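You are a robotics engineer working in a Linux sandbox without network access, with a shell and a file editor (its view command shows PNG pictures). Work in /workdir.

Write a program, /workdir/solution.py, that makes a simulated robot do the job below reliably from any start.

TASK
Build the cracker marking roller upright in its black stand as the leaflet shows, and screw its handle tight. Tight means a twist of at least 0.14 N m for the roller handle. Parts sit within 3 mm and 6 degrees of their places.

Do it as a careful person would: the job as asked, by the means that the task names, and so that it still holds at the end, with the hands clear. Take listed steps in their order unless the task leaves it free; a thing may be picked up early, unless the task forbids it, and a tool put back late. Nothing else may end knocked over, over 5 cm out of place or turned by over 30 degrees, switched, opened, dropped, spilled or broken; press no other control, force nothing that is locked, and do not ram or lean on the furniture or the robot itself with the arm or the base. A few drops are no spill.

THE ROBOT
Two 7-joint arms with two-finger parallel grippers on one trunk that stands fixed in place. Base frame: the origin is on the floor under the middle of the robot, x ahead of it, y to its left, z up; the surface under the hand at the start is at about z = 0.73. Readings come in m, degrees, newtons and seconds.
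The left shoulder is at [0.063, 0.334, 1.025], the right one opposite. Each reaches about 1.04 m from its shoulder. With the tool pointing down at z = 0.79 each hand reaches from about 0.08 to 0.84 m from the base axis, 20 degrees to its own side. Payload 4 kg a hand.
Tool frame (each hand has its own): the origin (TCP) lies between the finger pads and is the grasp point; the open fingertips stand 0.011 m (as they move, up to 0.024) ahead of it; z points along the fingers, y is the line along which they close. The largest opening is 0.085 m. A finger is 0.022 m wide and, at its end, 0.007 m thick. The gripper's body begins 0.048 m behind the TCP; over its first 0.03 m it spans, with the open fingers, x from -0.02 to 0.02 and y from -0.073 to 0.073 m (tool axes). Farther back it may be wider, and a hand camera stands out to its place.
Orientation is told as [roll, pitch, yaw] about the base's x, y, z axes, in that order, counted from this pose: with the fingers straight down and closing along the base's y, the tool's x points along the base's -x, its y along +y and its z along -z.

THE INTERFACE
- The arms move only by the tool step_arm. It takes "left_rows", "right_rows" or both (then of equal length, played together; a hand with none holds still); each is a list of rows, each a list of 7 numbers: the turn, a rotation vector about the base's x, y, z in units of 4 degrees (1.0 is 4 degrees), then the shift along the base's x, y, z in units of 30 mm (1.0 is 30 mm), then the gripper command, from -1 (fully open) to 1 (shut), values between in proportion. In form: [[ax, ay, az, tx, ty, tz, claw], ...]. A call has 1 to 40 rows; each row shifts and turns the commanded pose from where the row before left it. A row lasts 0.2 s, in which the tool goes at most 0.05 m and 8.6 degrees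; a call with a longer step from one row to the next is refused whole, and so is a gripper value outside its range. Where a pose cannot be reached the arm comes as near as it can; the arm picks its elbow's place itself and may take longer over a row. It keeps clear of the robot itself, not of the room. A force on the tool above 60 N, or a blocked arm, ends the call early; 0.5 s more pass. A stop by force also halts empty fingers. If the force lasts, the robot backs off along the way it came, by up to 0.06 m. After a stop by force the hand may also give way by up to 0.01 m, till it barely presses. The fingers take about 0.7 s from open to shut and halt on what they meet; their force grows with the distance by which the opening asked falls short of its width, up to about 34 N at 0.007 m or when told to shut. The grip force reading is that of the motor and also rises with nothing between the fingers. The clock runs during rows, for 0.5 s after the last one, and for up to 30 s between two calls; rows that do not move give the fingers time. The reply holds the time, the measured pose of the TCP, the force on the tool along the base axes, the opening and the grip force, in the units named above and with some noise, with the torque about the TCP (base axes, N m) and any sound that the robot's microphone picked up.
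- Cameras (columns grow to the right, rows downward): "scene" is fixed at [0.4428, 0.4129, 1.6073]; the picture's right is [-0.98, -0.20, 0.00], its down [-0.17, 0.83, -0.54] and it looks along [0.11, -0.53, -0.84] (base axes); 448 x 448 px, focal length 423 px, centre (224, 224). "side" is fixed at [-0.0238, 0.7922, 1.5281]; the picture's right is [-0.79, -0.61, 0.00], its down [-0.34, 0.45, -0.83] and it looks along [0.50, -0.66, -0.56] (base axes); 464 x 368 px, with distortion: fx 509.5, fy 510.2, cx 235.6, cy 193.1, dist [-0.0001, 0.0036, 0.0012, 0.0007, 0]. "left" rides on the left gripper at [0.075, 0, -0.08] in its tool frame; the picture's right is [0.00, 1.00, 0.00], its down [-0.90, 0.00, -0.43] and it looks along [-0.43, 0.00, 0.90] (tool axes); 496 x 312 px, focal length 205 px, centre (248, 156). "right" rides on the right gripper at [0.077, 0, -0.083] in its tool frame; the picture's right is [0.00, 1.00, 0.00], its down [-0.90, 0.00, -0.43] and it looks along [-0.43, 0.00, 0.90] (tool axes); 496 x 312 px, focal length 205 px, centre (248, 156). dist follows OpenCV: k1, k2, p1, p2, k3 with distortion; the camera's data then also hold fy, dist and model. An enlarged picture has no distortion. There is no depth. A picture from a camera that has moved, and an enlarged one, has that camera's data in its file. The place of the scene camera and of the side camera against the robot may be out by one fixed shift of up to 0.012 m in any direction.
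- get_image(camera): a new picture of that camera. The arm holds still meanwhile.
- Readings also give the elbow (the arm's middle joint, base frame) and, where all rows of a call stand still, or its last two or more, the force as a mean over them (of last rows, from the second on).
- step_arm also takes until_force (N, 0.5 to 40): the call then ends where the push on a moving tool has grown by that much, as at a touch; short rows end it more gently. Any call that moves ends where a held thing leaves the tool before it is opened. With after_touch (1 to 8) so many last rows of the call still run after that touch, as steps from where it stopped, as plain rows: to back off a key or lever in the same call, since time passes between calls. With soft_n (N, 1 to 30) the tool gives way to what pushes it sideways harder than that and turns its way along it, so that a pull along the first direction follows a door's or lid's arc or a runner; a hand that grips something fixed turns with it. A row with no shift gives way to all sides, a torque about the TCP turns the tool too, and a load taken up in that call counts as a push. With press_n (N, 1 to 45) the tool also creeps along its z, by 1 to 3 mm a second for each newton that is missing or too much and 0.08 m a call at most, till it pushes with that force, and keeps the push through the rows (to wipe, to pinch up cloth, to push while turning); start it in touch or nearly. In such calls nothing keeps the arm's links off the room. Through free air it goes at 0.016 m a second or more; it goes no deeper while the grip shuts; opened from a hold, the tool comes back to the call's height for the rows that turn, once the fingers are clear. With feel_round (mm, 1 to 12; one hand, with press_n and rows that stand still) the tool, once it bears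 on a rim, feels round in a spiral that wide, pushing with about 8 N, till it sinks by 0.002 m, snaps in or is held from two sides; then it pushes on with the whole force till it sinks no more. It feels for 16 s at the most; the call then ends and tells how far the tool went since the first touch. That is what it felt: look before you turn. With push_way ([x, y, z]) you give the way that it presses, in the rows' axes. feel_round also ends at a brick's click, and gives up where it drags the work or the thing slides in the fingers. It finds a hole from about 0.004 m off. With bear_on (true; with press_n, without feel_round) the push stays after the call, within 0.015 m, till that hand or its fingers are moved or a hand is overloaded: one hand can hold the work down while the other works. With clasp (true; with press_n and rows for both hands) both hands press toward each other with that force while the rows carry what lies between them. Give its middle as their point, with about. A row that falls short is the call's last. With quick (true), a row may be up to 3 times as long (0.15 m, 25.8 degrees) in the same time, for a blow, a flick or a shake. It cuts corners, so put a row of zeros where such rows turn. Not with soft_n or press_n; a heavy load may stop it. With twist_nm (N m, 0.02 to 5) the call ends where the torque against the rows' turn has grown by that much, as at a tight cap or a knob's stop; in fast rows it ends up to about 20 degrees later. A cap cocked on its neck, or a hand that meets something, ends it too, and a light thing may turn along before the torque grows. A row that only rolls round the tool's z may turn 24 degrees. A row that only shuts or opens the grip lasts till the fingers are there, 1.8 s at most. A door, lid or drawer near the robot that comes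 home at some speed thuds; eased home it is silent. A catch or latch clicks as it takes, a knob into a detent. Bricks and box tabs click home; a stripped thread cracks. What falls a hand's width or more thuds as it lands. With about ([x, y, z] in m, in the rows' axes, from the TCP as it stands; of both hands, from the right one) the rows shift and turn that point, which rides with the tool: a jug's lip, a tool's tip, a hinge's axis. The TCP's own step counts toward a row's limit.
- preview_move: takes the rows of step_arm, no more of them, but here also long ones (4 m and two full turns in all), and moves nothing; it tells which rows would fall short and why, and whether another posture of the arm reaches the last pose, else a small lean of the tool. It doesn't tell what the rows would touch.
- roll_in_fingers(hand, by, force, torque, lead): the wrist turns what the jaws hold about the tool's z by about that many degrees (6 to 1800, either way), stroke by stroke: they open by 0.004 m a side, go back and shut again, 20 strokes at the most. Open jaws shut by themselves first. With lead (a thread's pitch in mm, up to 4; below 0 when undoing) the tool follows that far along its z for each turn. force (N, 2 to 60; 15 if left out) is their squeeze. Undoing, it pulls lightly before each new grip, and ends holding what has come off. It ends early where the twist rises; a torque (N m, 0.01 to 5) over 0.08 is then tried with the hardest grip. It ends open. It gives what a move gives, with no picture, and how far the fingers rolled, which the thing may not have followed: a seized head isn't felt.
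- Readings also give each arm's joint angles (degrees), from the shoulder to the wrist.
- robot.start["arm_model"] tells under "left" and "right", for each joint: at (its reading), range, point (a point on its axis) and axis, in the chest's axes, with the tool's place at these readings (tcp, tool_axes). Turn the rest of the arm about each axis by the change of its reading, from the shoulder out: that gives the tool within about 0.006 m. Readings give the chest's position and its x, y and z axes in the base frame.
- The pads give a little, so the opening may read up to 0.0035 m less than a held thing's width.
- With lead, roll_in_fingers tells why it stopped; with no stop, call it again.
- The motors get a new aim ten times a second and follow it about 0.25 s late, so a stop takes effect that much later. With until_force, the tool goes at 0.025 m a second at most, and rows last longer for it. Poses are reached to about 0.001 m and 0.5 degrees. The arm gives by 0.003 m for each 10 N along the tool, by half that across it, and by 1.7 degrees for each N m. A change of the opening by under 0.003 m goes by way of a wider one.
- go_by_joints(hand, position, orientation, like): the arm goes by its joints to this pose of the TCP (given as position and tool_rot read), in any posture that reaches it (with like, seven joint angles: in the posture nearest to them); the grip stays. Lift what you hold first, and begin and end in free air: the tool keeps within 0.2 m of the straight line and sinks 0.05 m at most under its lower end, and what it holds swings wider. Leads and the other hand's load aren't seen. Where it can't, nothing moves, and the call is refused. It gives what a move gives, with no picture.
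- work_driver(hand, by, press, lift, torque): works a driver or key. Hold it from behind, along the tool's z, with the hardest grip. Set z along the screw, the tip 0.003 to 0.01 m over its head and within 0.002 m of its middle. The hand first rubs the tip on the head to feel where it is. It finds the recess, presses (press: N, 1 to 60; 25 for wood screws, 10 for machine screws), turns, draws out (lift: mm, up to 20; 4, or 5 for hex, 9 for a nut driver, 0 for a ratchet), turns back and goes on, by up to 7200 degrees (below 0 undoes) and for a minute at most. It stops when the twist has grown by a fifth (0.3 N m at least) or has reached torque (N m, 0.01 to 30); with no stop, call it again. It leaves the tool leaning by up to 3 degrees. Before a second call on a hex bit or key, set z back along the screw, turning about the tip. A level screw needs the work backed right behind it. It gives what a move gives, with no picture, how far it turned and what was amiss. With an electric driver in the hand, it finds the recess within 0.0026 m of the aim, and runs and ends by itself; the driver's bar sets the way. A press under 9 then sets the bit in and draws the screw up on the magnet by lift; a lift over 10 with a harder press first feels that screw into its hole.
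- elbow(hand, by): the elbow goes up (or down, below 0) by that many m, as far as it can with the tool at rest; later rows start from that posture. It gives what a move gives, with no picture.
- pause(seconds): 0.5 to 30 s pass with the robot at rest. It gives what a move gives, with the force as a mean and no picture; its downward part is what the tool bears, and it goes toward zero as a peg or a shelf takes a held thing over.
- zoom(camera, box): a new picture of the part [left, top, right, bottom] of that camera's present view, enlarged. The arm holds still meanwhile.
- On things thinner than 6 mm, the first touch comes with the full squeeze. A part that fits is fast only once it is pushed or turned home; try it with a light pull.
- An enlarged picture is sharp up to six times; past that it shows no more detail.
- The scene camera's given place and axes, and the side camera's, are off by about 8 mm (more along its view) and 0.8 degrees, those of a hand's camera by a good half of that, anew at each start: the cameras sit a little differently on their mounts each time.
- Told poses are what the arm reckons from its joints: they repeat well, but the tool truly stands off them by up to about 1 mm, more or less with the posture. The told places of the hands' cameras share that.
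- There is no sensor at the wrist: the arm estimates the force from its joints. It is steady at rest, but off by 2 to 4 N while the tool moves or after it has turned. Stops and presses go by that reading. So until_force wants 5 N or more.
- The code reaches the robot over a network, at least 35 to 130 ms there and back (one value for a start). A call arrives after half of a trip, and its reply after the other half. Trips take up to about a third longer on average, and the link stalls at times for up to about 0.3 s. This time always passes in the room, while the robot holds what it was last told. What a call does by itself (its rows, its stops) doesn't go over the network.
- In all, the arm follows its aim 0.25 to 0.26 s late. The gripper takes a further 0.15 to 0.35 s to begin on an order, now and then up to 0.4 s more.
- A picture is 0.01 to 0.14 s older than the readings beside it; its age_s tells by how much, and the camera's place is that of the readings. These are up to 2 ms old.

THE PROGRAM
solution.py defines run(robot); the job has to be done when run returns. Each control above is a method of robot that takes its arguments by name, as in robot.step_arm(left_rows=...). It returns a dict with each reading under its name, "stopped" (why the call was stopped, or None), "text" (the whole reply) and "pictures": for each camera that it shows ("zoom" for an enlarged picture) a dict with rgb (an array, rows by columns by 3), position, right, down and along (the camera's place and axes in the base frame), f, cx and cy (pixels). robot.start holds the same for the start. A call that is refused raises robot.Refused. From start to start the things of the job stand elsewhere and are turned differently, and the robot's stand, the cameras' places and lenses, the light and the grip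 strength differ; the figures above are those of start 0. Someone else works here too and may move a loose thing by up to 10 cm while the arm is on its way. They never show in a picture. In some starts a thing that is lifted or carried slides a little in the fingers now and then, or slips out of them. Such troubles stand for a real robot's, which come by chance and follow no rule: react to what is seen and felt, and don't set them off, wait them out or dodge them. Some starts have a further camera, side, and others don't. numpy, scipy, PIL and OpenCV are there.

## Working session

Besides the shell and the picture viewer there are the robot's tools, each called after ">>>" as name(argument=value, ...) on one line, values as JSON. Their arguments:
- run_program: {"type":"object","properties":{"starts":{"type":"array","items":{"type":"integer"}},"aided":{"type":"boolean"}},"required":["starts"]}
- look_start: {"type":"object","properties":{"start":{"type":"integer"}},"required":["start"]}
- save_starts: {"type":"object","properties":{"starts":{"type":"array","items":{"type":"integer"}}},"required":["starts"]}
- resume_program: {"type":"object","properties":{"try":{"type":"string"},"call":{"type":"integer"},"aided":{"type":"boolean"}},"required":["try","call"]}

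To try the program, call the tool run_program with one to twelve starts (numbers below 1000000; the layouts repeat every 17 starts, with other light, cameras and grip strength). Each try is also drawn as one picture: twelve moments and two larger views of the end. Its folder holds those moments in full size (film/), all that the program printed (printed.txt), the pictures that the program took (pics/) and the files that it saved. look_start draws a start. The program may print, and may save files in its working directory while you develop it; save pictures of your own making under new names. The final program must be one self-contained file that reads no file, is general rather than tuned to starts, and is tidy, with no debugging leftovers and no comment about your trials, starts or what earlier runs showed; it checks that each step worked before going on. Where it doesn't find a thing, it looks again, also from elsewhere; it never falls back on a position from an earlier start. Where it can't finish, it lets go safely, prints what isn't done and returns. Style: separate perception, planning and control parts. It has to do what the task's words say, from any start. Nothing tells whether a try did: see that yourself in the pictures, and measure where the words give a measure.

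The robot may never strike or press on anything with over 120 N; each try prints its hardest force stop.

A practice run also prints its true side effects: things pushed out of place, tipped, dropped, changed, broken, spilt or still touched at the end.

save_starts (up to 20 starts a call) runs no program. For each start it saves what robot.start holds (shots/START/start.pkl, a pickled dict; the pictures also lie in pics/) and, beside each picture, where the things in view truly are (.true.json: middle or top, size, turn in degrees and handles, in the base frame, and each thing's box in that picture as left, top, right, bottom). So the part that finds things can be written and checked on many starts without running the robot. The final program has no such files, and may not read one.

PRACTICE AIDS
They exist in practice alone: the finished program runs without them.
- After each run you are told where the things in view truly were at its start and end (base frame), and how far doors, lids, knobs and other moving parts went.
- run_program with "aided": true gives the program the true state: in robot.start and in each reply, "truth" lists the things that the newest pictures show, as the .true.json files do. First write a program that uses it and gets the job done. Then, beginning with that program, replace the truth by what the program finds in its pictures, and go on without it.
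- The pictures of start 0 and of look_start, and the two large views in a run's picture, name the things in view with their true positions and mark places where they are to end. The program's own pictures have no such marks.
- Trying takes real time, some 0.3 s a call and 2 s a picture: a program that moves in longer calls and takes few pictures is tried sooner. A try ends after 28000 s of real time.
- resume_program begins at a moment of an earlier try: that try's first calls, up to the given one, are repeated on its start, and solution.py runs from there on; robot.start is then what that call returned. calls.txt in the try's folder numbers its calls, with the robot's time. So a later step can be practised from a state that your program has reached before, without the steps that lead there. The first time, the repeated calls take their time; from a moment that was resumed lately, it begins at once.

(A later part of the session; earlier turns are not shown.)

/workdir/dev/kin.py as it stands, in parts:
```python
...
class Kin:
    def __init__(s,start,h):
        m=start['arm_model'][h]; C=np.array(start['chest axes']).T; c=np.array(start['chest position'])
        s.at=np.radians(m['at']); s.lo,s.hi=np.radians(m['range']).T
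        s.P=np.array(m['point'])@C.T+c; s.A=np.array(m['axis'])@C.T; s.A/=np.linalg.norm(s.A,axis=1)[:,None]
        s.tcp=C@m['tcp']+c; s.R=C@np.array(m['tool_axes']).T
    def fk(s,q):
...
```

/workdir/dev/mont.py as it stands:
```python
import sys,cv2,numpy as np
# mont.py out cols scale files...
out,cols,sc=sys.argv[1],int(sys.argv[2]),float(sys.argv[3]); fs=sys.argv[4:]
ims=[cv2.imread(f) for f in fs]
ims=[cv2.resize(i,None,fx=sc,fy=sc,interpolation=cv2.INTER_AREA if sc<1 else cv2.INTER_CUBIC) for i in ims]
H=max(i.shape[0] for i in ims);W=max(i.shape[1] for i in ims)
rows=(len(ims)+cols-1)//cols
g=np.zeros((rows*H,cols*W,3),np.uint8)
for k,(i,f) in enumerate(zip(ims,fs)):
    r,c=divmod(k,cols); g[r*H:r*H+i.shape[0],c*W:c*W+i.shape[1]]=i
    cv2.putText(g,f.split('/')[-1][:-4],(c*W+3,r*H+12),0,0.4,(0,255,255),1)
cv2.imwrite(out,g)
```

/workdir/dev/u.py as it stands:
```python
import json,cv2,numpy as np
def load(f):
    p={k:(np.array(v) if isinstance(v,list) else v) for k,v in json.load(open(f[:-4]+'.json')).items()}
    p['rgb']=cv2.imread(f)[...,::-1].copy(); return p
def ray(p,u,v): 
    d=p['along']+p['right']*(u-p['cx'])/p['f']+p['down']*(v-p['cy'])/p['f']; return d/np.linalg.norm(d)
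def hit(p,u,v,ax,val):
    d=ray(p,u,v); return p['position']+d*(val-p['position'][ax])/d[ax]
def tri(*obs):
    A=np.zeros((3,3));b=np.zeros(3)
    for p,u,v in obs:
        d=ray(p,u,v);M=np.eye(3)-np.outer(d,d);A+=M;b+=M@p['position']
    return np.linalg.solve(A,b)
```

>>> run_program(starts=[0])

```text
start 0: the program ran to its end; ended at 53 s after 19 calls; force stops 0; side effects: none; picture: runs/009_start0/film.png
truly, at the start (base frame, m): roller stand middle [0.656, -0.075, 0.76], turned -19.0 degrees; roller axle middle [0.48, -0.07, 0.752], turned 98.0 degrees; guide ring middle [0.712, -0.344, 0.745], turned 115.0 degrees; short spacer middle [0.457, 0.109, 0.746], turned -84.0 degrees; marking wheel middle [0.573, 0.042, 0.746], turned -163.0 degrees; long spacer middle [0.44, -0.279, 0.751], turned -31.0 degrees; marking wheel middle [0.648, -0.235, 0.746], turned -126.0 degrees; long spacer middle [0.714, 0.138, 0.751], turned 122.0 degrees; marking wheel middle [0.421, 0.19, 0.746], turned 28.0 degrees; short spacer middle [0.603, -0.359, 0.746], turned 144.0 degrees; guide ring middle [0.545, 0.135, 0.745], turned 120.0 degrees; roller handle middle [0.802, -0.09, 0.742], turned 41.0 degrees; grey prep board middle [0.58, -0.06, 0.735], turned -90.0 degrees
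truly, at the end (base frame, m): roller stand middle [0.656, -0.075, 0.76], turned -19.0 degrees; roller axle middle [0.48, -0.07, 0.752], turned 98.0 degrees; guide ring middle [0.712, -0.344, 0.745], turned 115.0 degrees; short spacer middle [0.457, 0.109, 0.746], turned -84.0 degrees; marking wheel middle [0.573, 0.042, 0.746], turned -163.0 degrees; long spacer middle [0.44, -0.279, 0.751], turned -31.0 degrees; marking wheel middle [0.648, -0.235, 0.746], turned -126.0 degrees; long spacer middle [0.714, 0.138, 0.751], turned 122.0 degrees; marking wheel middle [0.421, 0.19, 0.746], turned 28.0 degrees; short spacer middle [0.603, -0.359, 0.746], turned 144.0 degrees; guide ring middle [0.545, 0.135, 0.745], turned 120.0 degrees; roller handle middle [0.802, -0.09, 0.742], turned 41.0 degrees; grey prep board middle [0.58, -0.06, 0.735], turned -90.0 degrees; cream cloth middle [0.807, 0.45, 0.739], its own corners [[0.684, 0.355, 0.731], [0.691, 0.506, 0.731], [0.929, 0.551, 0.731], [0.928, 0.39, 0.731]], 43% lying open
right like [-25.8  18.4 -50.4 123.6  19.7  46.2 142.9] [0.] got [-25.4, 18.1, -49.9, 123.7, 19.2, 46.1, 143.3] err [-0.2  0.1  0.2] dt 2.7 None []
left like [-59.5  31.2 -70.6  95.5 -18.8  68.   89.9] [0.] got [-59.7, 30.8, -70.2, 95.8, -19.3, 67.9, 90.4] err [-0.1  0.5 -0.3] dt 5.0 None []
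left like [-21.3  35.4 -20.2  89.  -69.2  82.5 121.3] [0.] got [-21.8, 35.5, -21.0, 88.9, -68.7, 82.2, 120.7] err [-0.3 -0.1 -0.2] dt 3.3 None []
REF it found no way there; nothing moved [-24.   52.7 -27.6  96.1 -84.1  92.2 143.2] [0.]
left at [0.551  0.1004 1.1504] [-179.2, 69.7, -88.9] err [1.  0.4 0.4] F [-2.2, 2.0, 0.1] w 0.0851 J [-25.5, 53.4, -30.1, 96.3, -83.3, 90.5, 143.7]
left at [0.5495 0.0994 1.4008] [-179.7, 70.3, -89.8] err [-0.5 -0.6  0.8] F [-2.7, 1.8, -0.9] w 0.0851 J [-28.6, 32.3, -36.1, 80.1, -92.1, 87.7, 108.3]
left at [0.7006 0.1997 1.2985] [-179.9, 64.8, -65.1] err [ 0.6 -0.3 -1.5] F [-2.1, 2.3, 0.7] w 0.0851 J [-30.6, 45.3, -31.1, 82.0, -102.4, 79.5, 130.9]
left like [-59.5  31.2 -70.6  95.5 -18.8  68.   89.9] [0.] got [-59.8, 31.2, -70.6, 95.8, -19.0, 67.9, 90.2] err [ 0.1  0.6 -0.3] dt 5.1 None []
left like [-40.9  61.4 -53.5  94.1  -2.6  44.3  97.5] [0.] got [-41.0, 61.7, -53.8, 94.1, -2.3, 44.2, 97.6] err [ 0.  -0.4 -0.6] dt 2.1 None []
left like [-42.7  65.1 -52.  102.7  -2.9  27.6  95.7] [0.] got [-42.8, 65.1, -51.7, 102.7, -3.7, 27.7, 96.3] err [0.  0.5 0. ] dt 1.6 None []
left like [-44.1  68.1 -51.7 110.2  -1.3  11.9  90.5] [0.] got [-44.2, 68.3, -51.7, 110.0, -1.9, 12.3, 91.1] err [ 0.   0.1 -0.5] dt 1.5 None []
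left like [-47.1  50.8 -57.5 108.8 -11.   25.3  86.7] [0.] got [-47.4, 51.1, -58.0, 108.8, -9.7, 25.3, 85.5] err [-0.2  0.1 -0.1] dt 1.6 None []
left like [-50.8  57.2 -67.2 108.7  13.3  25.4  64.6] [0.] got [-50.8, 57.1, -67.0, 108.6, 12.4, 25.6, 65.4] err [-0.5  0.3  0. ] dt 1.9 None []
left like [-43.2  46.5 -49.3 109.  -27.3  27.7 101.3] [0.] got [-43.7, 47.0, -50.3, 108.7, -25.3, 27.9, 99.4] err [0.1 0.2 0.3] dt 2.7 None []
left like [-41.9  45.3 -47.1 109.  148.9 -28.7 -75.4] [0.] got [-42.1, 45.5, -47.4, 109.1, 149.3, -28.4, -75.9] err [-0.1 -0.4 -0.3] dt 10.8 None []
left like [ 78.8  42.7  62.3 125.5   2.8  -0.3 -57.9] [0.] got [78.9, 42.8, 62.4, 125.7, 11.1, -0.4, -66.0] err [-0.3  0.  -0.4] dt 9.0 None []
```

```bash
cd /workdir; cat runs/009_start0/printed.txt | cut -c1-200 | head -3; python3 dev/mont.py /tmp/a.png 2 1.6 $(ls runs/009_start0/pics/*.png | grep -v 000_ | tail -16)
```

```text
right like [-25.8  18.4 -50.4 123.6  19.7  46.2 142.9] [0.] got [-25.4, 18.1, -49.9, 123.7, 19.2, 46.1, 143.3] err [-0.2  0.1  0.2] dt 2.7 None []
left like [-59.5  31.2 -70.6  95.5 -18.8  68.   89.9] [0.] got [-59.7, 30.8, -70.2, 95.8, -19.3, 67.9, 90.4] err [-0.1  0.5 -0.3] dt 5.0 None []
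left like [-21.3  35.4 -20.2  89.  -69.2  82.5 121.3] [0.] got [-21.8, 35.5, -21.0, 88.9, -68.7, 82.2, 120.7] err [-0.3 -0.1 -0.2] dt 3.3 None []
```

View /tmp/a.png

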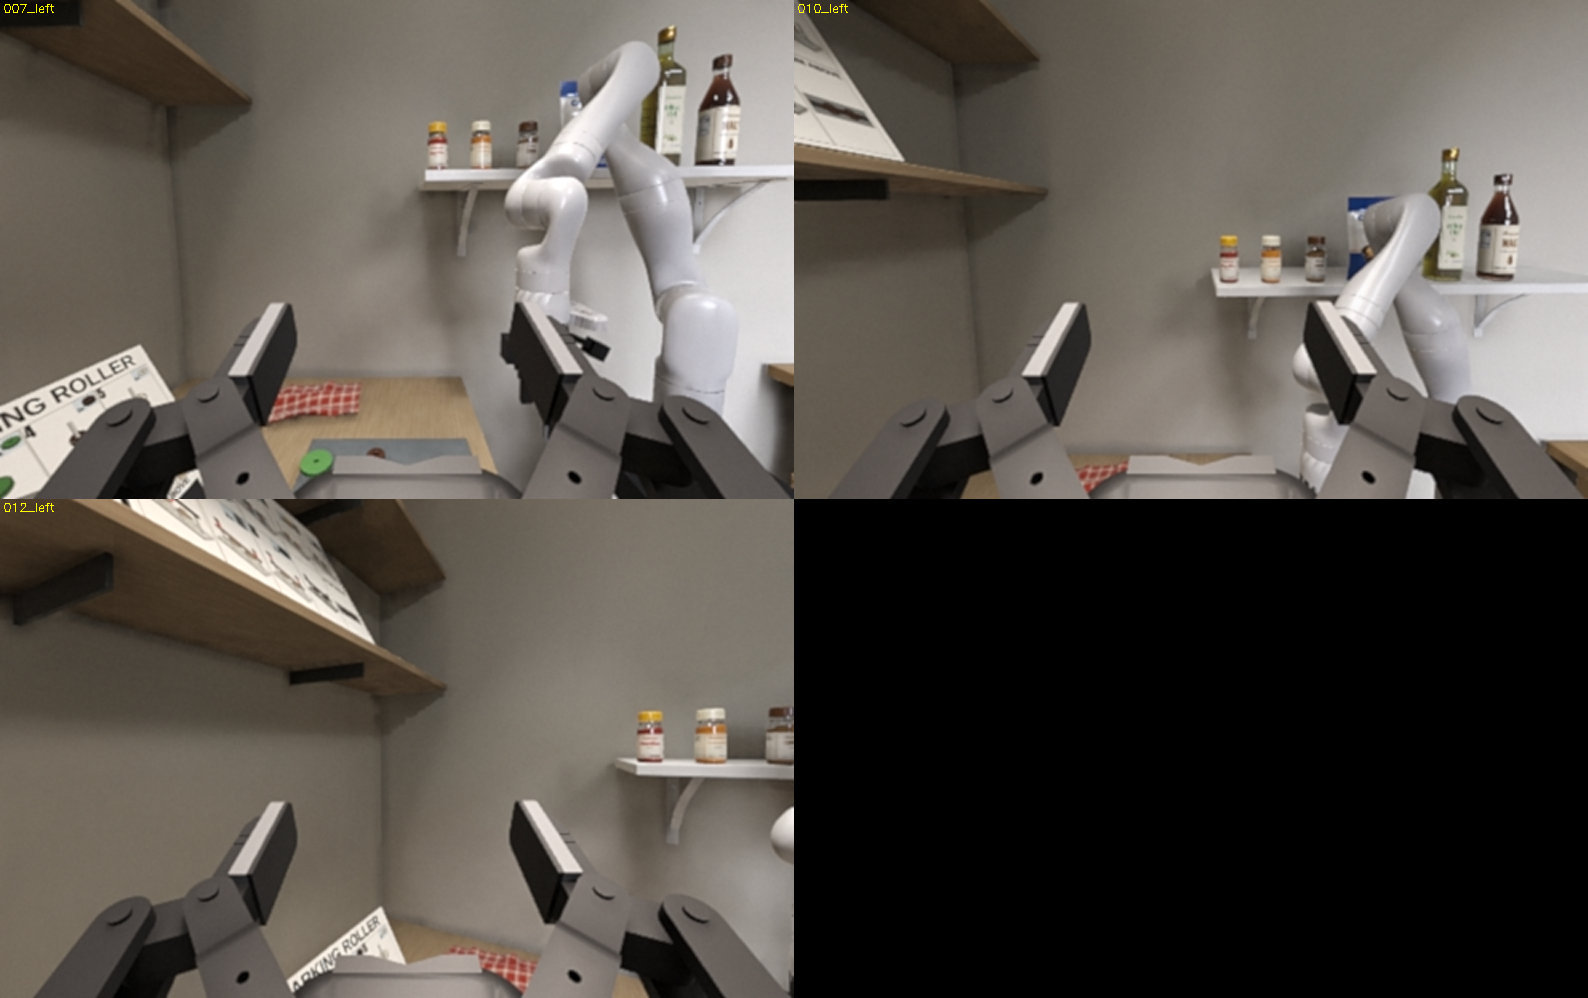

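```bash
cd /workdir; cat > /tmp/t.py <<'E'
import sys; sys.path.insert(0,'/workdir/dev')
from u import *
np.set_printoptions(precision=3,suppress=True)
a,b,c=[load(f'runs/009_start0/pics/{n}_left.png') for n in('007','010','012')]
A=lambda u,v:(a,u/1.6,v/1.6);B=lambda u,v:(b,(u-794)/1.6,v/1.6);C=lambda u,v:(c,u/1.6,(v-499)/1.6)
print('white front top',tri(A(426,170),B(1219,283),C(637,765)))
print('white back',tri(A(419,185),B(1212,270),C(616,759)))
print('bracket bottom',tri(A(462,255),B(1252,337),C(673,843)))
print('jar top',tri(A(437,122),B(1229,236),C(651,711)))
print('wood front corner',tri(A(250,100),B(1046,190),C(446,687)))
print('wood back corner',tri(A(168,108),B(965,200),C(381,697)))
print('table corner', hit(*A(463,378),2,0.73))
print('leaflet top', tri(A(140,346),C(382,907)))
p=load('runs/008_start0/pics/008_left.png')
for z in (0.68,0.70,0.72,0.74): print(z,hit(p,329,20,2,z),hit(p,352,190,2,z),hit(p,450,143,2,z), hit(p,381,48,2,z))
print('leaflet foot',hit(p,128,62,2,.73),hit(p,77,204,2,.73))
import pickle,json
for s in (0,2,6,14,16):
    for cam in('scene','side','left','right'):
        for t in json.load(open(f'shots/{s}/pics/000_{cam}.true.json'))['things']:
            if t['name']=='leaflet': print(s,t['centre'],t['yaw']);break
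E
python3 /tmp/t.py; grep -ho "leaflet middle[^;]*" runs/00*_start0/*.txt | head -1
```

```text
white front top [ 0.49  -0.519  1.299]
white back [ 0.491 -0.749  1.295]
bracket bottom [ 0.369 -0.746  1.09 ]
jar top [ 0.466 -0.531  1.405]
wood front corner [ 0.956 -0.728  1.524]
wood back corner [ 1.181 -0.719  1.501]
table corner [ 0.365 -0.724  0.73 ]
leaflet top [ 0.983 -0.328  0.988]
0.68 [ 0.145 -0.551  0.68 ] [0.178 0.095 0.68 ] [-0.127 -0.041  0.68 ] [-0.017 -0.408  0.68 ]
0.7 [ 0.156 -0.522  0.7  ] [0.188 0.099 0.7  ] [-0.105 -0.031  0.7  ] [ 0.    -0.385  0.7  ]
0.72 [ 0.168 -0.494  0.72 ] [0.198 0.103 0.72 ] [-0.084 -0.022  0.72 ] [ 0.018 -0.362  0.72 ]
0.74 [ 0.179 -0.465  0.74 ] [0.209 0.107 0.74 ] [-0.062 -0.013  0.74 ] [ 0.036 -0.338  0.74 ]
leaflet foot [ 0.818 -0.292  0.73 ] [0.844 0.138 0.73 ]
2 [0.827, -0.138, 0.863] -80.0
2 [0.827, -0.138, 0.863] -80.0
2 [0.827, -0.138, 0.863] -80.0
2 [0.827, -0.138, 0.863] -80.0
6 [0.756, -0.179, 0.863] -89.0
6 [0.756, -0.179, 0.863] -89.0
6 [0.756, -0.179, 0.863] -89.0
6 [0.756, -0.179, 0.863] -89.0
14 [0.726, -0.176, 0.863] -77.0
14 [0.726, -0.176, 0.863] -77.0
14 [0.726, -0.176, 0.863] -77.0
14 [0.726, -0.176, 0.863] -77.0
16 [0.773, -0.169, 0.863] -104.0
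16 [0.773, -0.169, 0.863] -104.0
16 [0.773, -0.169, 0.863] -104.0
16 [0.773, -0.169, 0.863] -104.0
```

```bash
mkdir -p /workdir/src; cd /workdir; cat > src/00_head.py <<'E'
"""Build the cracker marking roller upright in its stand and screw its handle tight.

The file has five parts: the things and their geometry, perception (hand cameras),
planning (postures, routes, grasps), control (the robot's calls) and the job itself.
Lengths are in metres, angles in radians unless a name says otherwise.
"""
from dataclasses import dataclass, field

import cv2
import numpy as np
from scipy.spatial.transform import Rotation

# ======================================================================================
# Things and geometry
# ======================================================================================

HANDS = ("left", "right")
EX, EY, EZ = np.eye(3)
DEG = np.pi / 180

# The leaflet's steps 3 to 11, from the axle's grip upward. The handle comes last.
STACK = ("guide ring", "short spacer", "marking wheel", "long spacer", "marking wheel",
         "long spacer", "marking wheel", "short spacer", "guide ring")

# Half sizes in each thing's own frame; z is its axis. The axle's frame lies in the middle
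# of its red grip with z toward the thread, the handle's z points away from its hole.
HALF_SIZE = {
    "guide ring": (0.029, 0.029, 0.005),
    "short spacer": (0.017, 0.017, 0.006),
    "long spacer": (0.017, 0.017, 0.011),
    "marking wheel": (0.027, 0.027, 0.006),
    "handle": (0.012, 0.012, 0.030),
    "axle": (0.012, 0.012, 0.030),
    "stand": (0.055, 0.055, 0.020),
    "board": (0.160, 0.360, 0.005),
}
DISCS = frozenset(STACK)
BORE_RADIUS = 0.0045
HUB_RADIUS = 0.013
WHEEL_RIM_HALF = 0.0015
ROD_RADIUS = 0.004
ROD_LENGTH = 0.140
SOCKET_HALF = 0.0128
SOCKET_DEPTH = 0.034
THREAD_PITCH = 0.00125
LEAFLET_WIDTH, LEAFLET_DEPTH, LEAFLET_HEIGHT = 0.42, 0.193, 0.265
LEAFLET_LEAN = 30 * DEG
TABLE_Z = 0.730
BOARD_Z = TABLE_Z + 2 * HALF_SIZE["board"][2]

MAX_OPENING = 0.085
PAD_HALF_WIDTH = 0.011
FINGERS_DOWN = np.diag([-1.0, 1.0, -1.0])


class Trouble(Exception):
    """A step did not work; the text says what was seen or felt."""


def unit(v):
    v = np.asarray(v, float)
    return v / np.maximum(np.linalg.norm(v, axis=-1, keepdims=True), 1e-12)


def turn(rotation_vector):
    return Rotation.from_rotvec(rotation_vector).as_matrix()


def turn_between(start, end):
    """The rotation vector, in base axes, that takes orientation start to orientation end."""
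    return Rotation.from_matrix(end @ np.swapaxes(start, -1, -2)).as_rotvec()


def angle_between(a, b):
    return float(np.arccos(np.clip(unit(a) @ unit(b), -1, 1)))


def swing(a, b):
    """The smallest rotation that takes direction a to direction b."""
    axis = np.cross(a, b)
    if np.linalg.norm(axis) < 1e-9:
        axis = np.cross(a, EX if abs(unit(a)[0]) < 0.9 else EY)
    return turn(unit(axis) * angle_between(a, b))


def hand_rotation(yaw, lean):
    """Fingers down, leaned so that the camera's side rises, then turned about the vertical."""
    return turn(yaw * EZ) @ turn(lean * EY) @ FINGERS_DOWN


def fingertip_reach(opening):
    """How far the fingertips stand ahead of the TCP; they swing on parallel links."""
    link = 0.0571
    return 0.024 - 0.9 * (link - np.sqrt(link ** 2 - (opening / 2 - 0.0046) ** 2))


@dataclass(frozen=True, eq=False)
class Pose:
    """A place p and an orientation R, whose columns are the frame's axes."""
    p: np.ndarray
    R: np.ndarray = field(default_factory=lambda: np.eye(3))

    @property
    def axis(self):
        return self.R[:, 2]

    def __matmul__(self, other):
        return Pose(self.apply(other.p), self.R @ other.R)

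    def inverse(self):
        return Pose(-self.R.T @ self.p, self.R.T)

    def apply(self, points):
        return np.asarray(points) @ self.R.T + self.p

    def local(self, points):
        return (np.asarray(points) - self.p) @ self.R

    def shifted(self, shift):
        return Pose(self.p + shift, self.R)

    def turned(self, rotation, about):
        return Pose(about + rotation @ (self.p - about), rotation @ self.R)

    def toward(self, other, share):
        return Pose(self.p + share * (other.p - self.p),
                    turn(share * turn_between(self.R, other.R)) @ self.R)

    def gap(self, other):
        """The distance and the angle to another pose."""
        return np.linalg.norm(other.p - self.p), np.linalg.norm(turn_between(self.R, other.R))


@dataclass(eq=False)
class Thing:
    kind: str
    pose: Pose

    @property
    def half(self):
        return np.array(HALF_SIZE[self.kind])

    @property
    def tilt(self):
        return angle_between(self.pose.axis, EZ)


@dataclass
class Scene:
    """What is known of the work place."""
    board: Thing = None
    leaflet: Pose = None    # the middle of its front foot line; x points away from the robot
    stand: Thing = None
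    loose: list = field(default_factory=list)
    stack_height: float = None    # of the discs on the axle; None while the stand is empty

    @property
    def shoulder(self):
        """The top of the seated axle's grip, on which the first disc rests."""
        rise = HALF_SIZE["stand"][2] - SOCKET_DEPTH + 2 * HALF_SIZE["axle"][2]
        return self.stand.pose.p + rise * EZ

    @property
    def tip(self):
        return self.shoulder + ROD_LENGTH * EZ

    def off_board(self, point):
        """How far a point lies beyond the board's edge, seen from above; below 0 on the board."""
        return np.max(np.abs(self.board.pose.local(point)[..., :2]) - self.board.half[:2], axis=-1)

    def surface_z(self, point):
        return BOARD_Z if self.off_board(point) < 0 else TABLE_Z


E
cat > src/20_plan.py <<'E'
# ======================================================================================
# Planning
# ======================================================================================

class ArmModel:
    """Kinematics of one arm, for many postures at once."""

    def __init__(self, start, hand):
        model = start["arm_model"][hand]
        chest = Pose(np.array(start["chest position"]), np.array(start["chest axes"]).T)
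        self.reference = np.radians(model["at"])
        self.low, self.high = np.radians(model["range"]).T
        self.points = chest.apply(model["point"])
        self.axes = unit(np.array(model["axis"]) @ chest.R.T)
        tool_axes = Rotation.from_matrix(chest.R @ np.array(model["tool_axes"]).T).as_matrix()
        self.tool = Pose(chest.apply(model["tcp"]), tool_axes)

    def forward(self, joints):
        """The TCP's places and orientations, and each joint's point and axis."""
        joints = np.atleast_2d(joints)
        R, shift = np.tile(np.eye(3), (len(joints), 1, 1)), np.zeros((len(joints), 3))
        points, axes = [], []
        for point, axis, angle in zip(self.points, self.axes, (joints - self.reference).T):
            points.append(R @ point + shift)
            axes.append(R @ axis)
            R = R @ turn(angle[:, None] * axis)
            shift = points[-1] - R @ point
        return R @ self.tool.p + shift, R @ self.tool.R, np.stack(points, 1), np.stack(axes, 1)

    def pose(self, joints):
        p, R, _, _ = self.forward(joints)
        return Pose(p[0], R[0])

    def solve(self, p, R, joints, rounds):
        """Least-motion steps toward the poses, as the robot takes them; also what is left over."""
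        lever = 0.3
        for _ in range(rounds):
            now_p, now_R, points, axes = self.forward(joints)
            error = np.hstack([p - now_p, lever * turn_between(now_R, R)])
            rows = np.concatenate([np.cross(axes, now_p[:, None] - points), lever * axes], 2)
            normal = rows.transpose(0, 2, 1) @ rows + 1e-4 * np.eye(6)
            step = (rows @ np.linalg.solve(normal, error[..., None]))[..., 0]
            step /= np.maximum(1, np.abs(step).max(1, keepdims=True) / 0.4)
            joints = np.clip(joints + step, self.low, self.high)
        return joints, np.linalg.norm(error, axis=1)

    def limit_margin(self, joints):
        return np.minimum(joints - self.low, self.high - joints).min(-1)


def hand_balls(opening):
    """Balls (x, y, z, radius) in the tool frame that fill the gripper, its camera and the wrist."""
    side, tip = opening / 2, fingertip_reach(opening)
    finger = [(x, side + 0.0035, tip - back, 0.0035)
              for x in (-0.0075, 0, 0.0075) for back in (0.0035, 0.011, 0.019, 0.027, 0.034)]
    finger += [(x, side + 0.008, tip - back, 0.006)
               for x in (-0.004, 0.004) for back in (0.012, 0.022, 0.032)]
    finger += [(0, side + 0.010, tip - 0.046, 0.014), (0, side + 0.022, tip - 0.052, 0.013),
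               (0, side / 2 + 0.042, tip / 2 - 0.064, 0.015), (0, 0.060, -0.078, 0.016),
               (0.008, side / 2 + 0.010, tip / 2 - 0.062, 0.012),
               (-0.008, side / 2 + 0.010, tip / 2 - 0.062, 0.012),
               (0, 0.010, -0.066, 0.020), (0, 0.026, -0.088, 0.022),
               (-0.044, 0.008, -0.092, 0.014), (-0.044, 0.008, -0.112, 0.014),
               (0.058, 0.020, -0.172, 0.032)]
    middle = [(0, 0, -0.125, 0.040), (0, 0, -0.165, 0.050), (0, 0, -0.21, 0.052),
              (0, 0, -0.26, 0.056), (0.052, 0, -0.110, 0.012), (0.082, 0, -0.099, 0.023)]
    return np.vstack([finger, np.array(finger) * [1, -1, 1, 1], middle])


def thing_balls(kind, pose):
    """Balls that fill a part at this pose."""
    radius, _, half_length = HALF_SIZE[kind]
    if kind in DISCS:
        angles = np.linspace(0, 2 * np.pi, 10, endpoint=False)
        ring = radius - half_length
        balls = [(ring * np.cos(a), ring * np.sin(a), 0, half_length) for a in angles]
    else:
        balls = [(0, 0, z, 0.015) for z in np.linspace(-0.018, 0.018, 4)]
    if kind == "axle":
        balls += [(0, 0, half_length + z, 0.007) for z in np.linspace(0.01, ROD_LENGTH, 12)]
    balls = np.array(balls)
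    return np.c_[pose.apply(balls[:, :3]), balls[:, 3]]


def place_balls(balls, p, R):
    """Tool-frame balls at many tool poses: an array of poses by balls by 4."""
    centres = balls[:, :3] @ R.transpose(0, 2, 1) + p[:, None]
    return np.concatenate([centres, np.broadcast_to(balls[:, 3:], (len(p), len(balls), 1))], 2)


class Obstacles:
    """Boxes and cylinders, with the distance of balls from the nearest of them."""

    def __init__(self):
        self.solids = []

    def add(self, pose, half, is_round=False):
        self.solids.append((pose, np.asarray(half, float), is_round))

    def add_between(self, low, high):
        self.add(Pose((np.array(low) + high) / 2), (np.array(high) - low) / 2)

    def add_thing(self, thing):
        self.add(thing.pose, thing.half, thing.kind in DISCS)
        if thing.kind == "axle":
            middle = thing.pose @ Pose((thing.half[2] + ROD_LENGTH / 2) * EZ)
            self.add(middle, (ROD_RADIUS, ROD_RADIUS, ROD_LENGTH / 2), True)

    def clearance(self, balls):
        nearest = np.full(balls.shape[:-1], 1.0)
        for pose, half, is_round in self.solids:
            local = np.abs(pose.local(balls[..., :3]))
            if is_round:
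                over = np.stack([np.hypot(local[..., 0], local[..., 1]) - half[0],
                                 local[..., 2] - half[2]], -1)
            else:
                over = local - half
            distance = np.linalg.norm(np.maximum(over, 0), axis=-1) + np.minimum(over.max(-1), 0)
            nearest = np.minimum(nearest, distance)
        return (nearest - balls[..., 3]).min(-1)


def room_obstacles(scene):
    """The fixed furniture, placed by the board that lies on it, and the robot's own frame."""
    room = Obstacles()
    if scene.board is None:
        room.add_between((-1, -2, 0), (2, 2, 0.88))
        room.add_between((0.66, -2, 0), (2, 2, 1.0))
        nearest_x, farthest_x, y = 0.36, 0.60, -0.05
    else:
        nearest_x = farthest_x = scene.board.pose.p[0]
        y = scene.board.pose.p[1] + 0.01
    room.add_between((-1, -2, 1.25), (farthest_x - 0.05, y - 0.43, 2))     # shelf on the right
    room.add_between((-1, -2, 1.07), (farthest_x - 0.15, y - 0.54, 1.3))   # its brackets
    room.add_between((-1, -2, 0), (2, y - 0.64, 2))                        # wall on the right
    room.add_between((nearest_x + 0.35, -2, 1.43), (2, 2, 2))              # shelves ahead
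    room.add_between((nearest_x + 0.57, -2, 0), (2, 2, 2))                 # wall ahead
    room.add_between((-0.3, -0.5, 0), (0.17, 0.5, 0.75))                   # the arms' plinth
    room.add_between((-0.2, -0.06, 0), (0.0, 0.06, 2))                     # the mast
    room.add_between((-0.2, -0.16, 1.55), (0.08, 0.16, 2))                 # the head
    return room


def table_obstacles(scene, without=None, with_rod=True):
    """Everything that stands or lies on the table."""
    things = Obstacles()
    for thing in scene.loose:
        if thing is not without:
            things.add_thing(thing)
    if scene.leaflet is not None:
        slant = LEAFLET_HEIGHT / np.cos(LEAFLET_LEAN)
        face = scene.leaflet @ Pose(np.zeros(3), turn(LEAFLET_LEAN * EY))
        things.add(face @ Pose(np.array([0.05, 0, slant / 2])),
                   (0.05, LEAFLET_WIDTH / 2 + 0.015, slant / 2 + 0.005))
    if scene.stand is not None:
        things.add_thing(scene.stand)
        if scene.stack_height is not None and with_rod:
            radius = HALF_SIZE["guide ring"][0]
            things.add(Pose(scene.shoulder), (ROD_RADIUS, ROD_RADIUS, ROD_LENGTH + 0.002), True)
            things.add(Pose(scene.shoulder), (radius, radius, scene.stack_height), True)
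    return things


def surface_obstacles(scene):
    surfaces = Obstacles()
    surfaces.add_between((-1, -2, 0), (2, 2, TABLE_Z))
    if scene.board is not None:
        surfaces.add_thing(scene.board)
    return surfaces


@dataclass
class Stroke:
    """Straight moves of one hand: a route by the joints ends at the first of the poses."""
    poses: list
    cost: float = 0.0
    hold: Pose = None         # the part's pose in the tool frame, where the stroke grasps one
    joints: np.ndarray = None
    hand: str = None

    def samples(self, count=4):
        poses = [self.poses[0]]
        for start, end in zip(self.poses, self.poses[1:]):
            poses += [start.toward(end, (k + 1) / count) for k in range(count)]
        return np.array([pose.p for pose in poses]), np.array([pose.R for pose in poses])


class Planner:
    """Chooses postures for strokes and finds routes between postures that touch nothing."""

    ARM_MARGIN = 0.015
    ROUTE_MARGIN = 0.012
    STROKE_MARGIN = 0.003

    def __init__(self, start, scene):
        self.arms = {hand: ArmModel(start, hand) for hand in HANDS}
        self.scene = scene
        self.random = np.random.default_rng(0)

    def _link_balls(self, points):
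        shoulder, elbow, wrist = points[:, 1], points[:, 3], points[:, 5]
        centres = [shoulder + share * (elbow - shoulder) for share in (0.3, 0.5, 0.7, 0.85, 1)]
        centres += [elbow + share * (wrist - elbow) for share in (0.2, 0.4, 0.6, 0.8, 1)]
        return np.concatenate([np.stack(centres, 1), np.full((len(points), 10, 1), 0.064)], 2)

    def _other_arm(self, hand, postures):
        other = HANDS[1 - HANDS.index(hand)]
        p, R, points, _ = self.arms[other].forward(postures[other])
        hand_part = np.array([(0.02, 0, z, 0.085) for z in (-0.04, -0.12, -0.2)])
        return np.vstack([self._link_balls(points)[0], place_balls(hand_part, p, R)[0]])

    def _arm_clearance(self, hand, joints, postures):
        """Distance of the links from the room, the table's things, the other arm and the base."""
        arm = self.arms[hand]
        p, R, points, _ = arm.forward(joints)
        links = self._link_balls(points)
        hand_part = place_balls(np.array([(0.02, 0, z, 0.08) for z in (-0.04, -0.12, -0.2)]), p, R)
        solids = Obstacles()
        solids.solids = table_obstacles(self.scene).solids + surface_obstacles(self.scene).solids
        room = room_obstacles(self.scene)
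        own_base = Obstacles()
        own_base.add(Pose(arm.points[0]), (0.07, 0.07, 0.19), True)
        outer = np.concatenate([links[:, 6:], hand_part], 1)
        whole = np.concatenate([links, hand_part], 1)
        other = self._other_arm(hand, postures)
        between = (np.linalg.norm(whole[:, :, None, :3] - other[:, :3], axis=-1)
                   - whole[:, :, None, 3] - other[:, 3]).min((1, 2))
        return np.minimum.reduce([solids.clearance(links), room.clearance(links), between - 0.01,
                                  room.clearance(place_balls(hand_balls(0.06), p, R)),
                                  own_base.clearance(outer)])

    def _seeds(self, hand, p, R):
        """Rough elbow-up postures for each pose: several elbow swings, each with either wrist flip."""
        arm = self.arms[hand]
        reach = p - 0.31 * R[:, :, 2] - arm.points[1]
        sense = np.sign(arm.axes[0][2])
        bearing = np.arctan2(reach[:, 1], reach[:, 0])
        seeds = []
        for elbow_swing in (-0.9, -0.45, 0, 0.45, 0.9):
            for roll, bend in ((0, 1.0), (1.5, 1.0), (-1.5, 1.0), (0, -0.7)):
                joints = np.tile([0, 0.7, elbow_swing, 1.5, roll, bend, 0], (len(p), 1))
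                joints[:, 0] = sense * bearing + 0.6 * elbow_swing
                _, seed_R, _, axes = arm.forward(joints)
                twist = np.einsum("ni,ni->n", turn_between(seed_R, R), axes[:, 6])
                joints[:, 6] = np.clip(twist, -2.8, 2.8)
                seeds.append(joints)
        return np.stack(seeds, 1)

    def rank(self, hand, strokes, postures, opening, things, load=None, limit=40):
        """The strokes that this hand can make, best first, each with the posture to begin in."""
        arm = self.arms[hand]
        if not strokes:
            return []
        p, R = (np.array(part) for part in zip(*(stroke.samples() for stroke in strokes)))
        steps = p.shape[1]
        balls = hand_balls(opening) if load is None else np.vstack([hand_balls(opening), load])
        gaps = things.clearance(place_balls(balls, p.reshape(-1, 3), R.reshape(-1, 3, 3)))
        gaps = gaps.reshape(-1, steps).min(1)
        wrist_reach = np.linalg.norm(p - 0.31 * R[..., 2] - arm.points[1], axis=-1)
        costs = np.array([stroke.cost for stroke in strokes]) + 60 * np.maximum(0, 0.02 - gaps)
        usable = np.flatnonzero((gaps > self.STROKE_MARGIN) & (wrist_reach.max(1) < 0.735)
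                                & (wrist_reach.min(1) > 0.25))
        usable = usable[np.argsort(costs[usable], kind="stable")][:limit]
        if not len(usable):
            return []

        seeds = self._seeds(hand, p[usable, 0], R[usable, 0])
        seeds = np.concatenate([seeds, np.tile(postures[hand], (len(usable), 1, 1))], 1)
        index = np.repeat(usable, seeds.shape[1])
        first, error = arm.solve(p[index, 0], R[index, 0], seeds.reshape(-1, 7), 25)
        sane = (error < 1e-3) & (first[:, 1] > -0.2) & (np.abs(first[:, [0, 2]]).max(1) < 2.0)
        index, first = index[sane], first[sane]
        joints, extra = first, np.zeros(len(first))
        for step in range(steps):
            if not len(index):
                return []
            moved, error = arm.solve(p[index, step], R[index, step], joints, 5)
            margin = arm.limit_margin(moved)
            room = self._arm_clearance(hand, moved, postures)
            extra = np.maximum(extra, 4 * np.maximum(0, 25 * DEG - margin)
                               + 12 * np.maximum(0, 0.06 - room)
                               + 1.5 * np.maximum(0, 0.4 - np.abs(moved[:, 5])))
            good = ((error < 1e-3) & (margin > 5 * DEG) & (room > self.ARM_MARGIN)
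                    & (np.abs(moved - joints).max(1) < 0.6))
            index, first, joints, extra = index[good], first[good], moved[good], extra[good]
        total = (costs[index] + extra + 0.2 * np.abs(first - postures[hand]).max(1)
                 + 0.15 * np.abs(first[:, 2]) + 0.1 * np.abs(first[:, 4]))
        ranked, taken = [], set()
        for k in np.argsort(total):
            if index[k] not in taken:
                taken.add(index[k])
                stroke = strokes[index[k]]
                ranked.append(Stroke(stroke.poses, total[k], stroke.hold, first[k], hand))
        return ranked

    def route(self, hand, goal, postures, opening, load=None):
        """Postures to pass on the way to the goal, each reached straight by the joints, or None."""
        arm, start = self.arms[hand], postures[hand]
        balls = hand_balls(opening) if load is None else np.vstack([hand_balls(opening), load])
        things = table_obstacles(self.scene)
        things.solids += surface_obstacles(self.scene).solids

        def spare(joints):
            p, R, _, _ = arm.forward(joints)
            return np.minimum(things.clearance(place_balls(balls, p, R)) - self.ROUTE_MARGIN,
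                              self._arm_clearance(hand, joints, postures) - self.ARM_MARGIN)

        ends = np.array([start, goal])
        allowed = np.minimum(spare(ends), 0) - 1e-4

        def is_free(a, b):
            joints = np.linspace(a, b, 3 + int(np.abs(b - a).max() / 0.025))
            from_ends = np.abs(joints[:, None] - ends).max(-1)
            needed = (allowed + 0.08 * from_ends).min(1).clip(None, 0.015)
            return bool(np.all(spare(joints) >= needed))

        if is_free(start, goal):
            return [goal]
        raised = [self._raised(hand, joints) for joints in ends]
        for between in ([raised[0]], [raised[1]], raised):
            path = [start, *between, goal]
            if all(is_free(a, b) for a, b in zip(path, path[1:])):
                return path[1:]
        return self._search(arm, start, goal, raised, spare, is_free)

    def _raised(self, hand, joints):
        pose = self.arms[hand].pose(joints)
        high = np.r_[pose.p[:2], max(pose.p[2] + 0.04, 1.03)]
        return self.arms[hand].solve(high[None], pose.R[None], joints[None], 12)[0][0]

    def _search(self, arm, start, goal, raised, spare, is_free):
        """Grow a tree of free straight moves from each end until they can be joined."""
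        shares = self.random.uniform(0, 1, (400, 1))
        samples = raised[0] + shares * (raised[1] - raised[0]) + self.random.normal(0, 0.35, (400, 7))
        samples = samples[(arm.limit_margin(samples) > 8 * DEG) & (spare(samples) > 0.02)]
        length = np.abs(samples - start).max(1) + np.abs(samples - goal).max(1)
        trees = [[start]], [[goal]]
        for joints in [*raised, *samples[np.argsort(length)][:50]]:
            branches = []
            for tree in trees:
                near = sorted(tree, key=lambda path: (len(path), np.abs(path[-1] - joints).max()))
                branches.append(next((path for path in near[:4] if is_free(path[-1], joints)), None))
            if all(branch is not None for branch in branches):
                return [*branches[0][1:], joints, *branches[1][::-1]]
            for tree, branch in zip(trees, branches):
                if branch is not None:
                    tree.append([*branch, joints])
        return None

    def legs(self, hand, start, goal):
        """Split a straight joint move into legs along which the tool itself goes nearly straight."""
        p = self.arms[hand].forward(np.linspace(start, goal, 15))[0]
        along = unit(p[-1] - p[0])
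        bulge = np.linalg.norm(np.cross(p - p[0], along), axis=1).max()
        sag = min(p[0, 2], p[-1, 2]) - p[:, 2].min()
        if bulge < 0.12 and sag < 0.03:
            return [goal]
        middle = (start + goal) / 2
        return self.legs(hand, start, middle) + self.legs(hand, middle, goal)


E
cat > src/30_control.py <<'E'
# ======================================================================================
# Control
# ======================================================================================

class Hand:
    """One arm with its gripper and camera: the robot's calls in metres and radians."""

    ROW_SHIFT, ROW_TURN, ROW_SECONDS, MAX_ROWS = 0.03, 4 * DEG, 0.2, 40

    def __init__(self, robot, name, readings):
        self.robot, self.name, self.readings = robot, name, readings
        self.claw = -1.0
        self.aim = self.pose
        self.camera = HandCamera(robot.start["pictures"][name], self.pose)
        self.held = None    # the part in the fingers, posed in the tool frame

    def _reading(self, what):
        return np.array(self.readings[f"{self.name}_{what}"], float)

    @property
    def pose(self):
        R = Rotation.from_euler("xyz", self._reading("tool_rot"), degrees=True).as_matrix()
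        return Pose(self._reading("position"), R @ FINGERS_DOWN)

    @property
    def joints(self):
        return np.radians(self._reading("joint angles"))

    @property
    def opening(self):
        return float(self._reading("width"))

    @property
    def force(self):
        return self._reading("wrist_force")

    @property
    def torque(self):
        return self._reading("torque")

    def _call(self, control, **arguments):
        reply = getattr(self.robot, control)(**arguments)
        self.readings.update(reply)
        return reply["stopped"]

    def _play(self, rows, **options):
        """Play rows of (turn, shift); gives why they were stopped, or None."""
        rows = [[*map(float, rotation / self.ROW_TURN), *map(float, shift / self.ROW_SHIFT), self.claw]
                for rotation, shift in rows]
        for first in range(0, len(rows), self.MAX_ROWS):
            part = {f"{self.name}_rows": rows[first:first + self.MAX_ROWS]}
            stopped = self._call("step_arm", **part, **options)
            if stopped:
                self.aim = self.pose
                return stopped
        return None

    def move(self, goal, speed=0.10, settle=2, **options):
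        """Go straight to a pose; gives why the move was stopped, or None."""
        distance, angle = self.aim.gap(goal)
        count = int(np.ceil(max(distance / (speed * self.ROW_SECONDS), angle / (5 * DEG), 1)))
        row = turn_between(self.aim.R, goal.R) / count, (goal.p - self.aim.p) / count
        self.aim = goal
        return self._play([row] * count + [(np.zeros(3), np.zeros(3))] * settle, **options)

    def feel(self, goal, force=7.0, speed=0.025):
        """Go straight toward a pose until something is touched; gives why it stopped, or None."""
        return self.move(goal, speed, settle=1, until_force=force)

    def rest(self, rows=3):
        self._play([(np.zeros(3), np.zeros(3))] * rows)

    def set_opening(self, opening):
        self.claw = float(np.clip(1 - 2 * opening / MAX_OPENING, -1, 1))
        self.rest(2)

    def go_by_joints(self, goal, joints):
        """Go to a pose in the posture nearest to these joints; gives why it stopped, or None."""
        angles = Rotation.from_matrix(goal.R @ FINGERS_DOWN).as_euler("xyz", degrees=True)
        try:
            stopped = self._call("go_by_joints", hand=self.name, position=goal.p.tolist(),
                                 orientation=angles.tolist(), like=np.degrees(joints).tolist())
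        except self.robot.Refused as refusal:
            return f"refused: {refusal}"
        self.aim = self.pose if stopped else goal
        return stopped

    def look(self, box=None):
        """A picture of the whole view, or of the part [left, top, right, bottom] enlarged."""
        if box is None:
            raw = self.robot.get_image(camera=self.name)["pictures"][self.name]
        else:
            raw = self.robot.zoom(camera=self.name, box=[int(v) for v in box])["pictures"]["zoom"]
        return self.camera.picture(raw, self.opening)


E
cat > /tmp/stub.py <<'E'
class HandCamera:
    def __init__(s,*a): pass
    def picture(s,raw,o): return raw
E
cat > /tmp/main.py <<'E'
import time,pickle
def run(robot):
    scene=Scene(); pl=Planner(robot.start,scene); rd=dict(robot.start)
    H={h:Hand(robot,h,rd) for h in HANDS}
    post=lambda:{h:H[h].joints for h in HANDS}
    def goto(h,strokes):
        t=time.time()
        rk=pl.rank(h,strokes,post(),0.085,Obstacles())
        for s in rk[:3]:
            r=pl.route(h,s.joints,post(),0.085)
            if r is None: print('no route'); continue
            t=time.time()-t; t0=rd['t']
            for q in r:
                for l in pl.legs(h,H[h].joints,q):
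                    st=H[h].go_by_joints(pl.arms[h].pose(l),l)
                    if st: print('STOP',st)
            print(h,len(rk),len(r),'plan %.1f'%t,'dt %.1f'%(rd['t']-t0),np.degrees(s.joints).round(),np.degrees(H[h].joints-s.joints).round(),s.poses[0].p.round(2)); return
        print('FAIL',h,len(rk))
    def station(x,y,z): 
        out=[]
        for dy in (0,0.03,-0.03):
          for lean in (25,30,20):
            R=hand_rotation(np.pi,lean*DEG)
            out.append(Stroke([Pose(np.array([x,y+dy,z])-R@[0.076,0,-0.081],R)],abs(dy)*10+abs(lean-25)*0.05))
        return out
    for h,x,y in [('right',0.29,-0.29),('left',0.29,0.13),('left',0.53,0.13),('right',0.53,-0.27)]:
        goto(h,station(x,y,1.16)); H[h].rest(2)
        H[h].look(); H[h].look([83,0,413,207])
        H[h].look([135,180,361,290])
E
cat src/00_head.py /tmp/stub.py src/20_plan.py src/30_control.py /tmp/main.py > solution.py
```

```text
(no output)
```

>>> run_program(starts=[0,14])

```text
start 0: the program ran to its end; ended at 30 s after 20 calls; force stops 0; side effects: none; picture: runs/010_start0/film.png
truly, at the start (base frame, m): roller stand middle [0.656, -0.075, 0.76], turned -19.0 degrees; roller axle middle [0.48, -0.07, 0.752], turned 98.0 degrees; guide ring middle [0.712, -0.344, 0.745], turned 115.0 degrees; short spacer middle [0.457, 0.109, 0.746], turned -84.0 degrees; marking wheel middle [0.573, 0.042, 0.746], turned -163.0 degrees; long spacer middle [0.44, -0.279, 0.751], turned -31.0 degrees; marking wheel middle [0.648, -0.235, 0.746], turned -126.0 degrees; long spacer middle [0.714, 0.138, 0.751], turned 122.0 degrees; marking wheel middle [0.421, 0.19, 0.746], turned 28.0 degrees; short spacer middle [0.603, -0.359, 0.746], turned 144.0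 degrees; guide ring middle [0.545, 0.135, 0.745], turned 120.0 degrees; roller handle middle [0.802, -0.09, 0.742], turned 41.0 degrees; grey prep board middle [0.58, -0.06, 0.735], turned -90.0 degrees
truly, at the end (base frame, m): roller stand middle [0.656, -0.075, 0.76], turned -19.0 degrees; roller axle middle [0.48, -0.07, 0.752], turned 98.0 degrees; guide ring middle [0.712, -0.344, 0.745], turned 115.0 degrees; short spacer middle [0.457, 0.109, 0.746], turned -84.0 degrees; marking wheel middle [0.573, 0.042, 0.746], turned -163.0 degrees; long spacer middle [0.44, -0.279, 0.751], turned -31.0 degrees; marking wheel middle [0.648, -0.235, 0.746], turned -126.0 degrees; long spacer middle [0.714, 0.138, 0.751], turned 122.0 degrees; marking wheel middle [0.421, 0.19, 0.746], turned 28.0 degrees; short spacer middle [0.603, -0.359, 0.746], turned 144.0 degrees; guide ring middle [0.545, 0.135, 0.745], turned 120.0 degrees; roller handle middle [0.802, -0.09, 0.742], turned 41.0 degrees; grey prep board middle [0.58, -0.06, 0.735], turned -90.0 degrees
FAIL right 0
left 3 1 plan 0.0 dt 11.9 [ 62.  -8. -10. 117.  25.  64. -82.] [-2.  0. -2.  0. -0. -0.  0.] [0.26 0.1  1.05]
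left 9 1 plan 0.0 dt 3.0 [ 33.   9.   0. 100.  17.  50. -42.] [-0.  0. -0. -0. -0.  0.  1.] [0.5  0.13 1.05]
right 9 2 plan 0.1 dt 11.2 [ 13.   2.   2. 108.   6.  45. -14.] [ 1. -0.  1.  0. -0. -0.  0.] [ 0.5  -0.27  1.05]

start 14: the program ran to its end; ended at 31 s after 20 calls; force stops 0; side effects: none; picture: runs/010_start14/film.png
truly, at the start (base frame, m): roller stand middle [0.513, -0.013, 0.76], turned -88.0 degrees; roller axle middle [0.283, -0.123, 0.752], turned 104.0 degrees; guide ring middle [0.351, -0.484, 0.742], turned -108.0 degrees; short spacer middle [0.317, 0.03, 0.746], turned -110.0 degrees; marking wheel middle [0.497, 0.099, 0.746], turned 14.0 degrees; long spacer middle [0.209, -0.059, 0.746], turned 163.0 degrees; marking wheel middle [0.533, -0.178, 0.746], turned -166.0 degrees; long spacer middle [0.216, 0.088, 0.747], turned -123.0 degrees; marking wheel middle [0.382, -0.118, 0.746], turned 68.0 degrees; short spacer middle [0.381, -0.024, 0.746], turned -41.0 degrees; guide ring middle [0.509, 0.217, 0.745], turned 133.0 degrees; roller handle middle [0.309, -0.413, 0.77], turned -22.0 degrees; leaflet middle [0.726, -0.176, 0.863], turned -77.0 degrees; grey prep board middle [0.383, -0.115, 0.735], turned -91.0 degrees; red cloth middle [0.589, -0.614, 0.735], its own corners [[0.724, -0.544, 0.731], [0.717, -0.689, 0.731], [0.467, -0.715, 0.731], [0.459, -0.578, 0.731]], 56% lying open; cream cloth middle [0.607, 0.4, 0.739], its own corners [[0.484, 0.305, 0.731], [0.491, 0.456, 0.731], [0.729, 0.5, 0.731], [0.728, 0.34, 0.731]], 43% lying open
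truly, at the end (base frame, m): roller stand middle [0.513, -0.013, 0.76], turned -88.0 degrees; roller axle middle [0.283, -0.123, 0.752], turned 104.0 degrees; guide ring middle [0.351, -0.484, 0.742], turned -108.0 degrees; short spacer middle [0.317, 0.03, 0.746], turned -110.0 degrees; marking wheel middle [0.497, 0.099, 0.746], turned 14.0 degrees; long spacer middle [0.209, -0.059, 0.746], turned 163.0 degrees; marking wheel middle [0.533, -0.178, 0.746], turned -166.0 degrees; long spacer middle [0.216, 0.088, 0.747], turned -123.0 degrees; marking wheel middle [0.382, -0.118, 0.746], turned 68.0 degrees; short spacer middle [0.381, -0.024, 0.746], turned -41.0 degrees; guide ring middle [0.509, 0.217, 0.745], turned 133.0 degrees; roller handle middle [0.309, -0.413, 0.77], turned -22.0 degrees; leaflet middle [0.726, -0.176, 0.863], turned -77.0 degrees; grey prep board middle [0.383, -0.115, 0.735], turned -91.0 degrees; cream cloth middle [0.607, 0.4, 0.739], its own corners [[0.484, 0.305, 0.731], [0.491, 0.456, 0.731], [0.729, 0.5, 0.731], [0.728, 0.34, 0.731]], 43% lying open
FAIL right 0
left 3 1 plan 0.0 dt 12.7 [ 62.  -8. -11. 117.  25.  64. -82.] [-4. -0. -4.  0. -0. -0.  1.] [0.26 0.1  1.05]
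left 9 1 plan 0.0 dt 3.3 [ 33.   9.   0. 100.  17.  51. -42.] [-1.  0. -1.  0. -0. -0.  0.] [0.5  0.13 1.05]
right 9 2 plan 0.2 dt 10.7 [ 13.   2.   2. 108.   6.  45. -14.] [-0. -0. -0. -0.  0. -0.  0.] [ 0.5  -0.27  1.05]
```

```bash
cd /workdir; python3 dev/mont.py /tmp/a.png 3 1 $(ls runs/011_start14/pics/*.png | grep -v 000_ | tail -12)
```

```text
ls: cannot access 'runs/011_start14/pics/*.png': No such file or directory
Traceback (most recent call last):
  File "/workdir/dev/mont.py", line 6, in <module>
    H=max(i.shape[0] for i in ims);W=max(i.shape[1] for i in ims)
ValueError: max() iterable argument is empty
```

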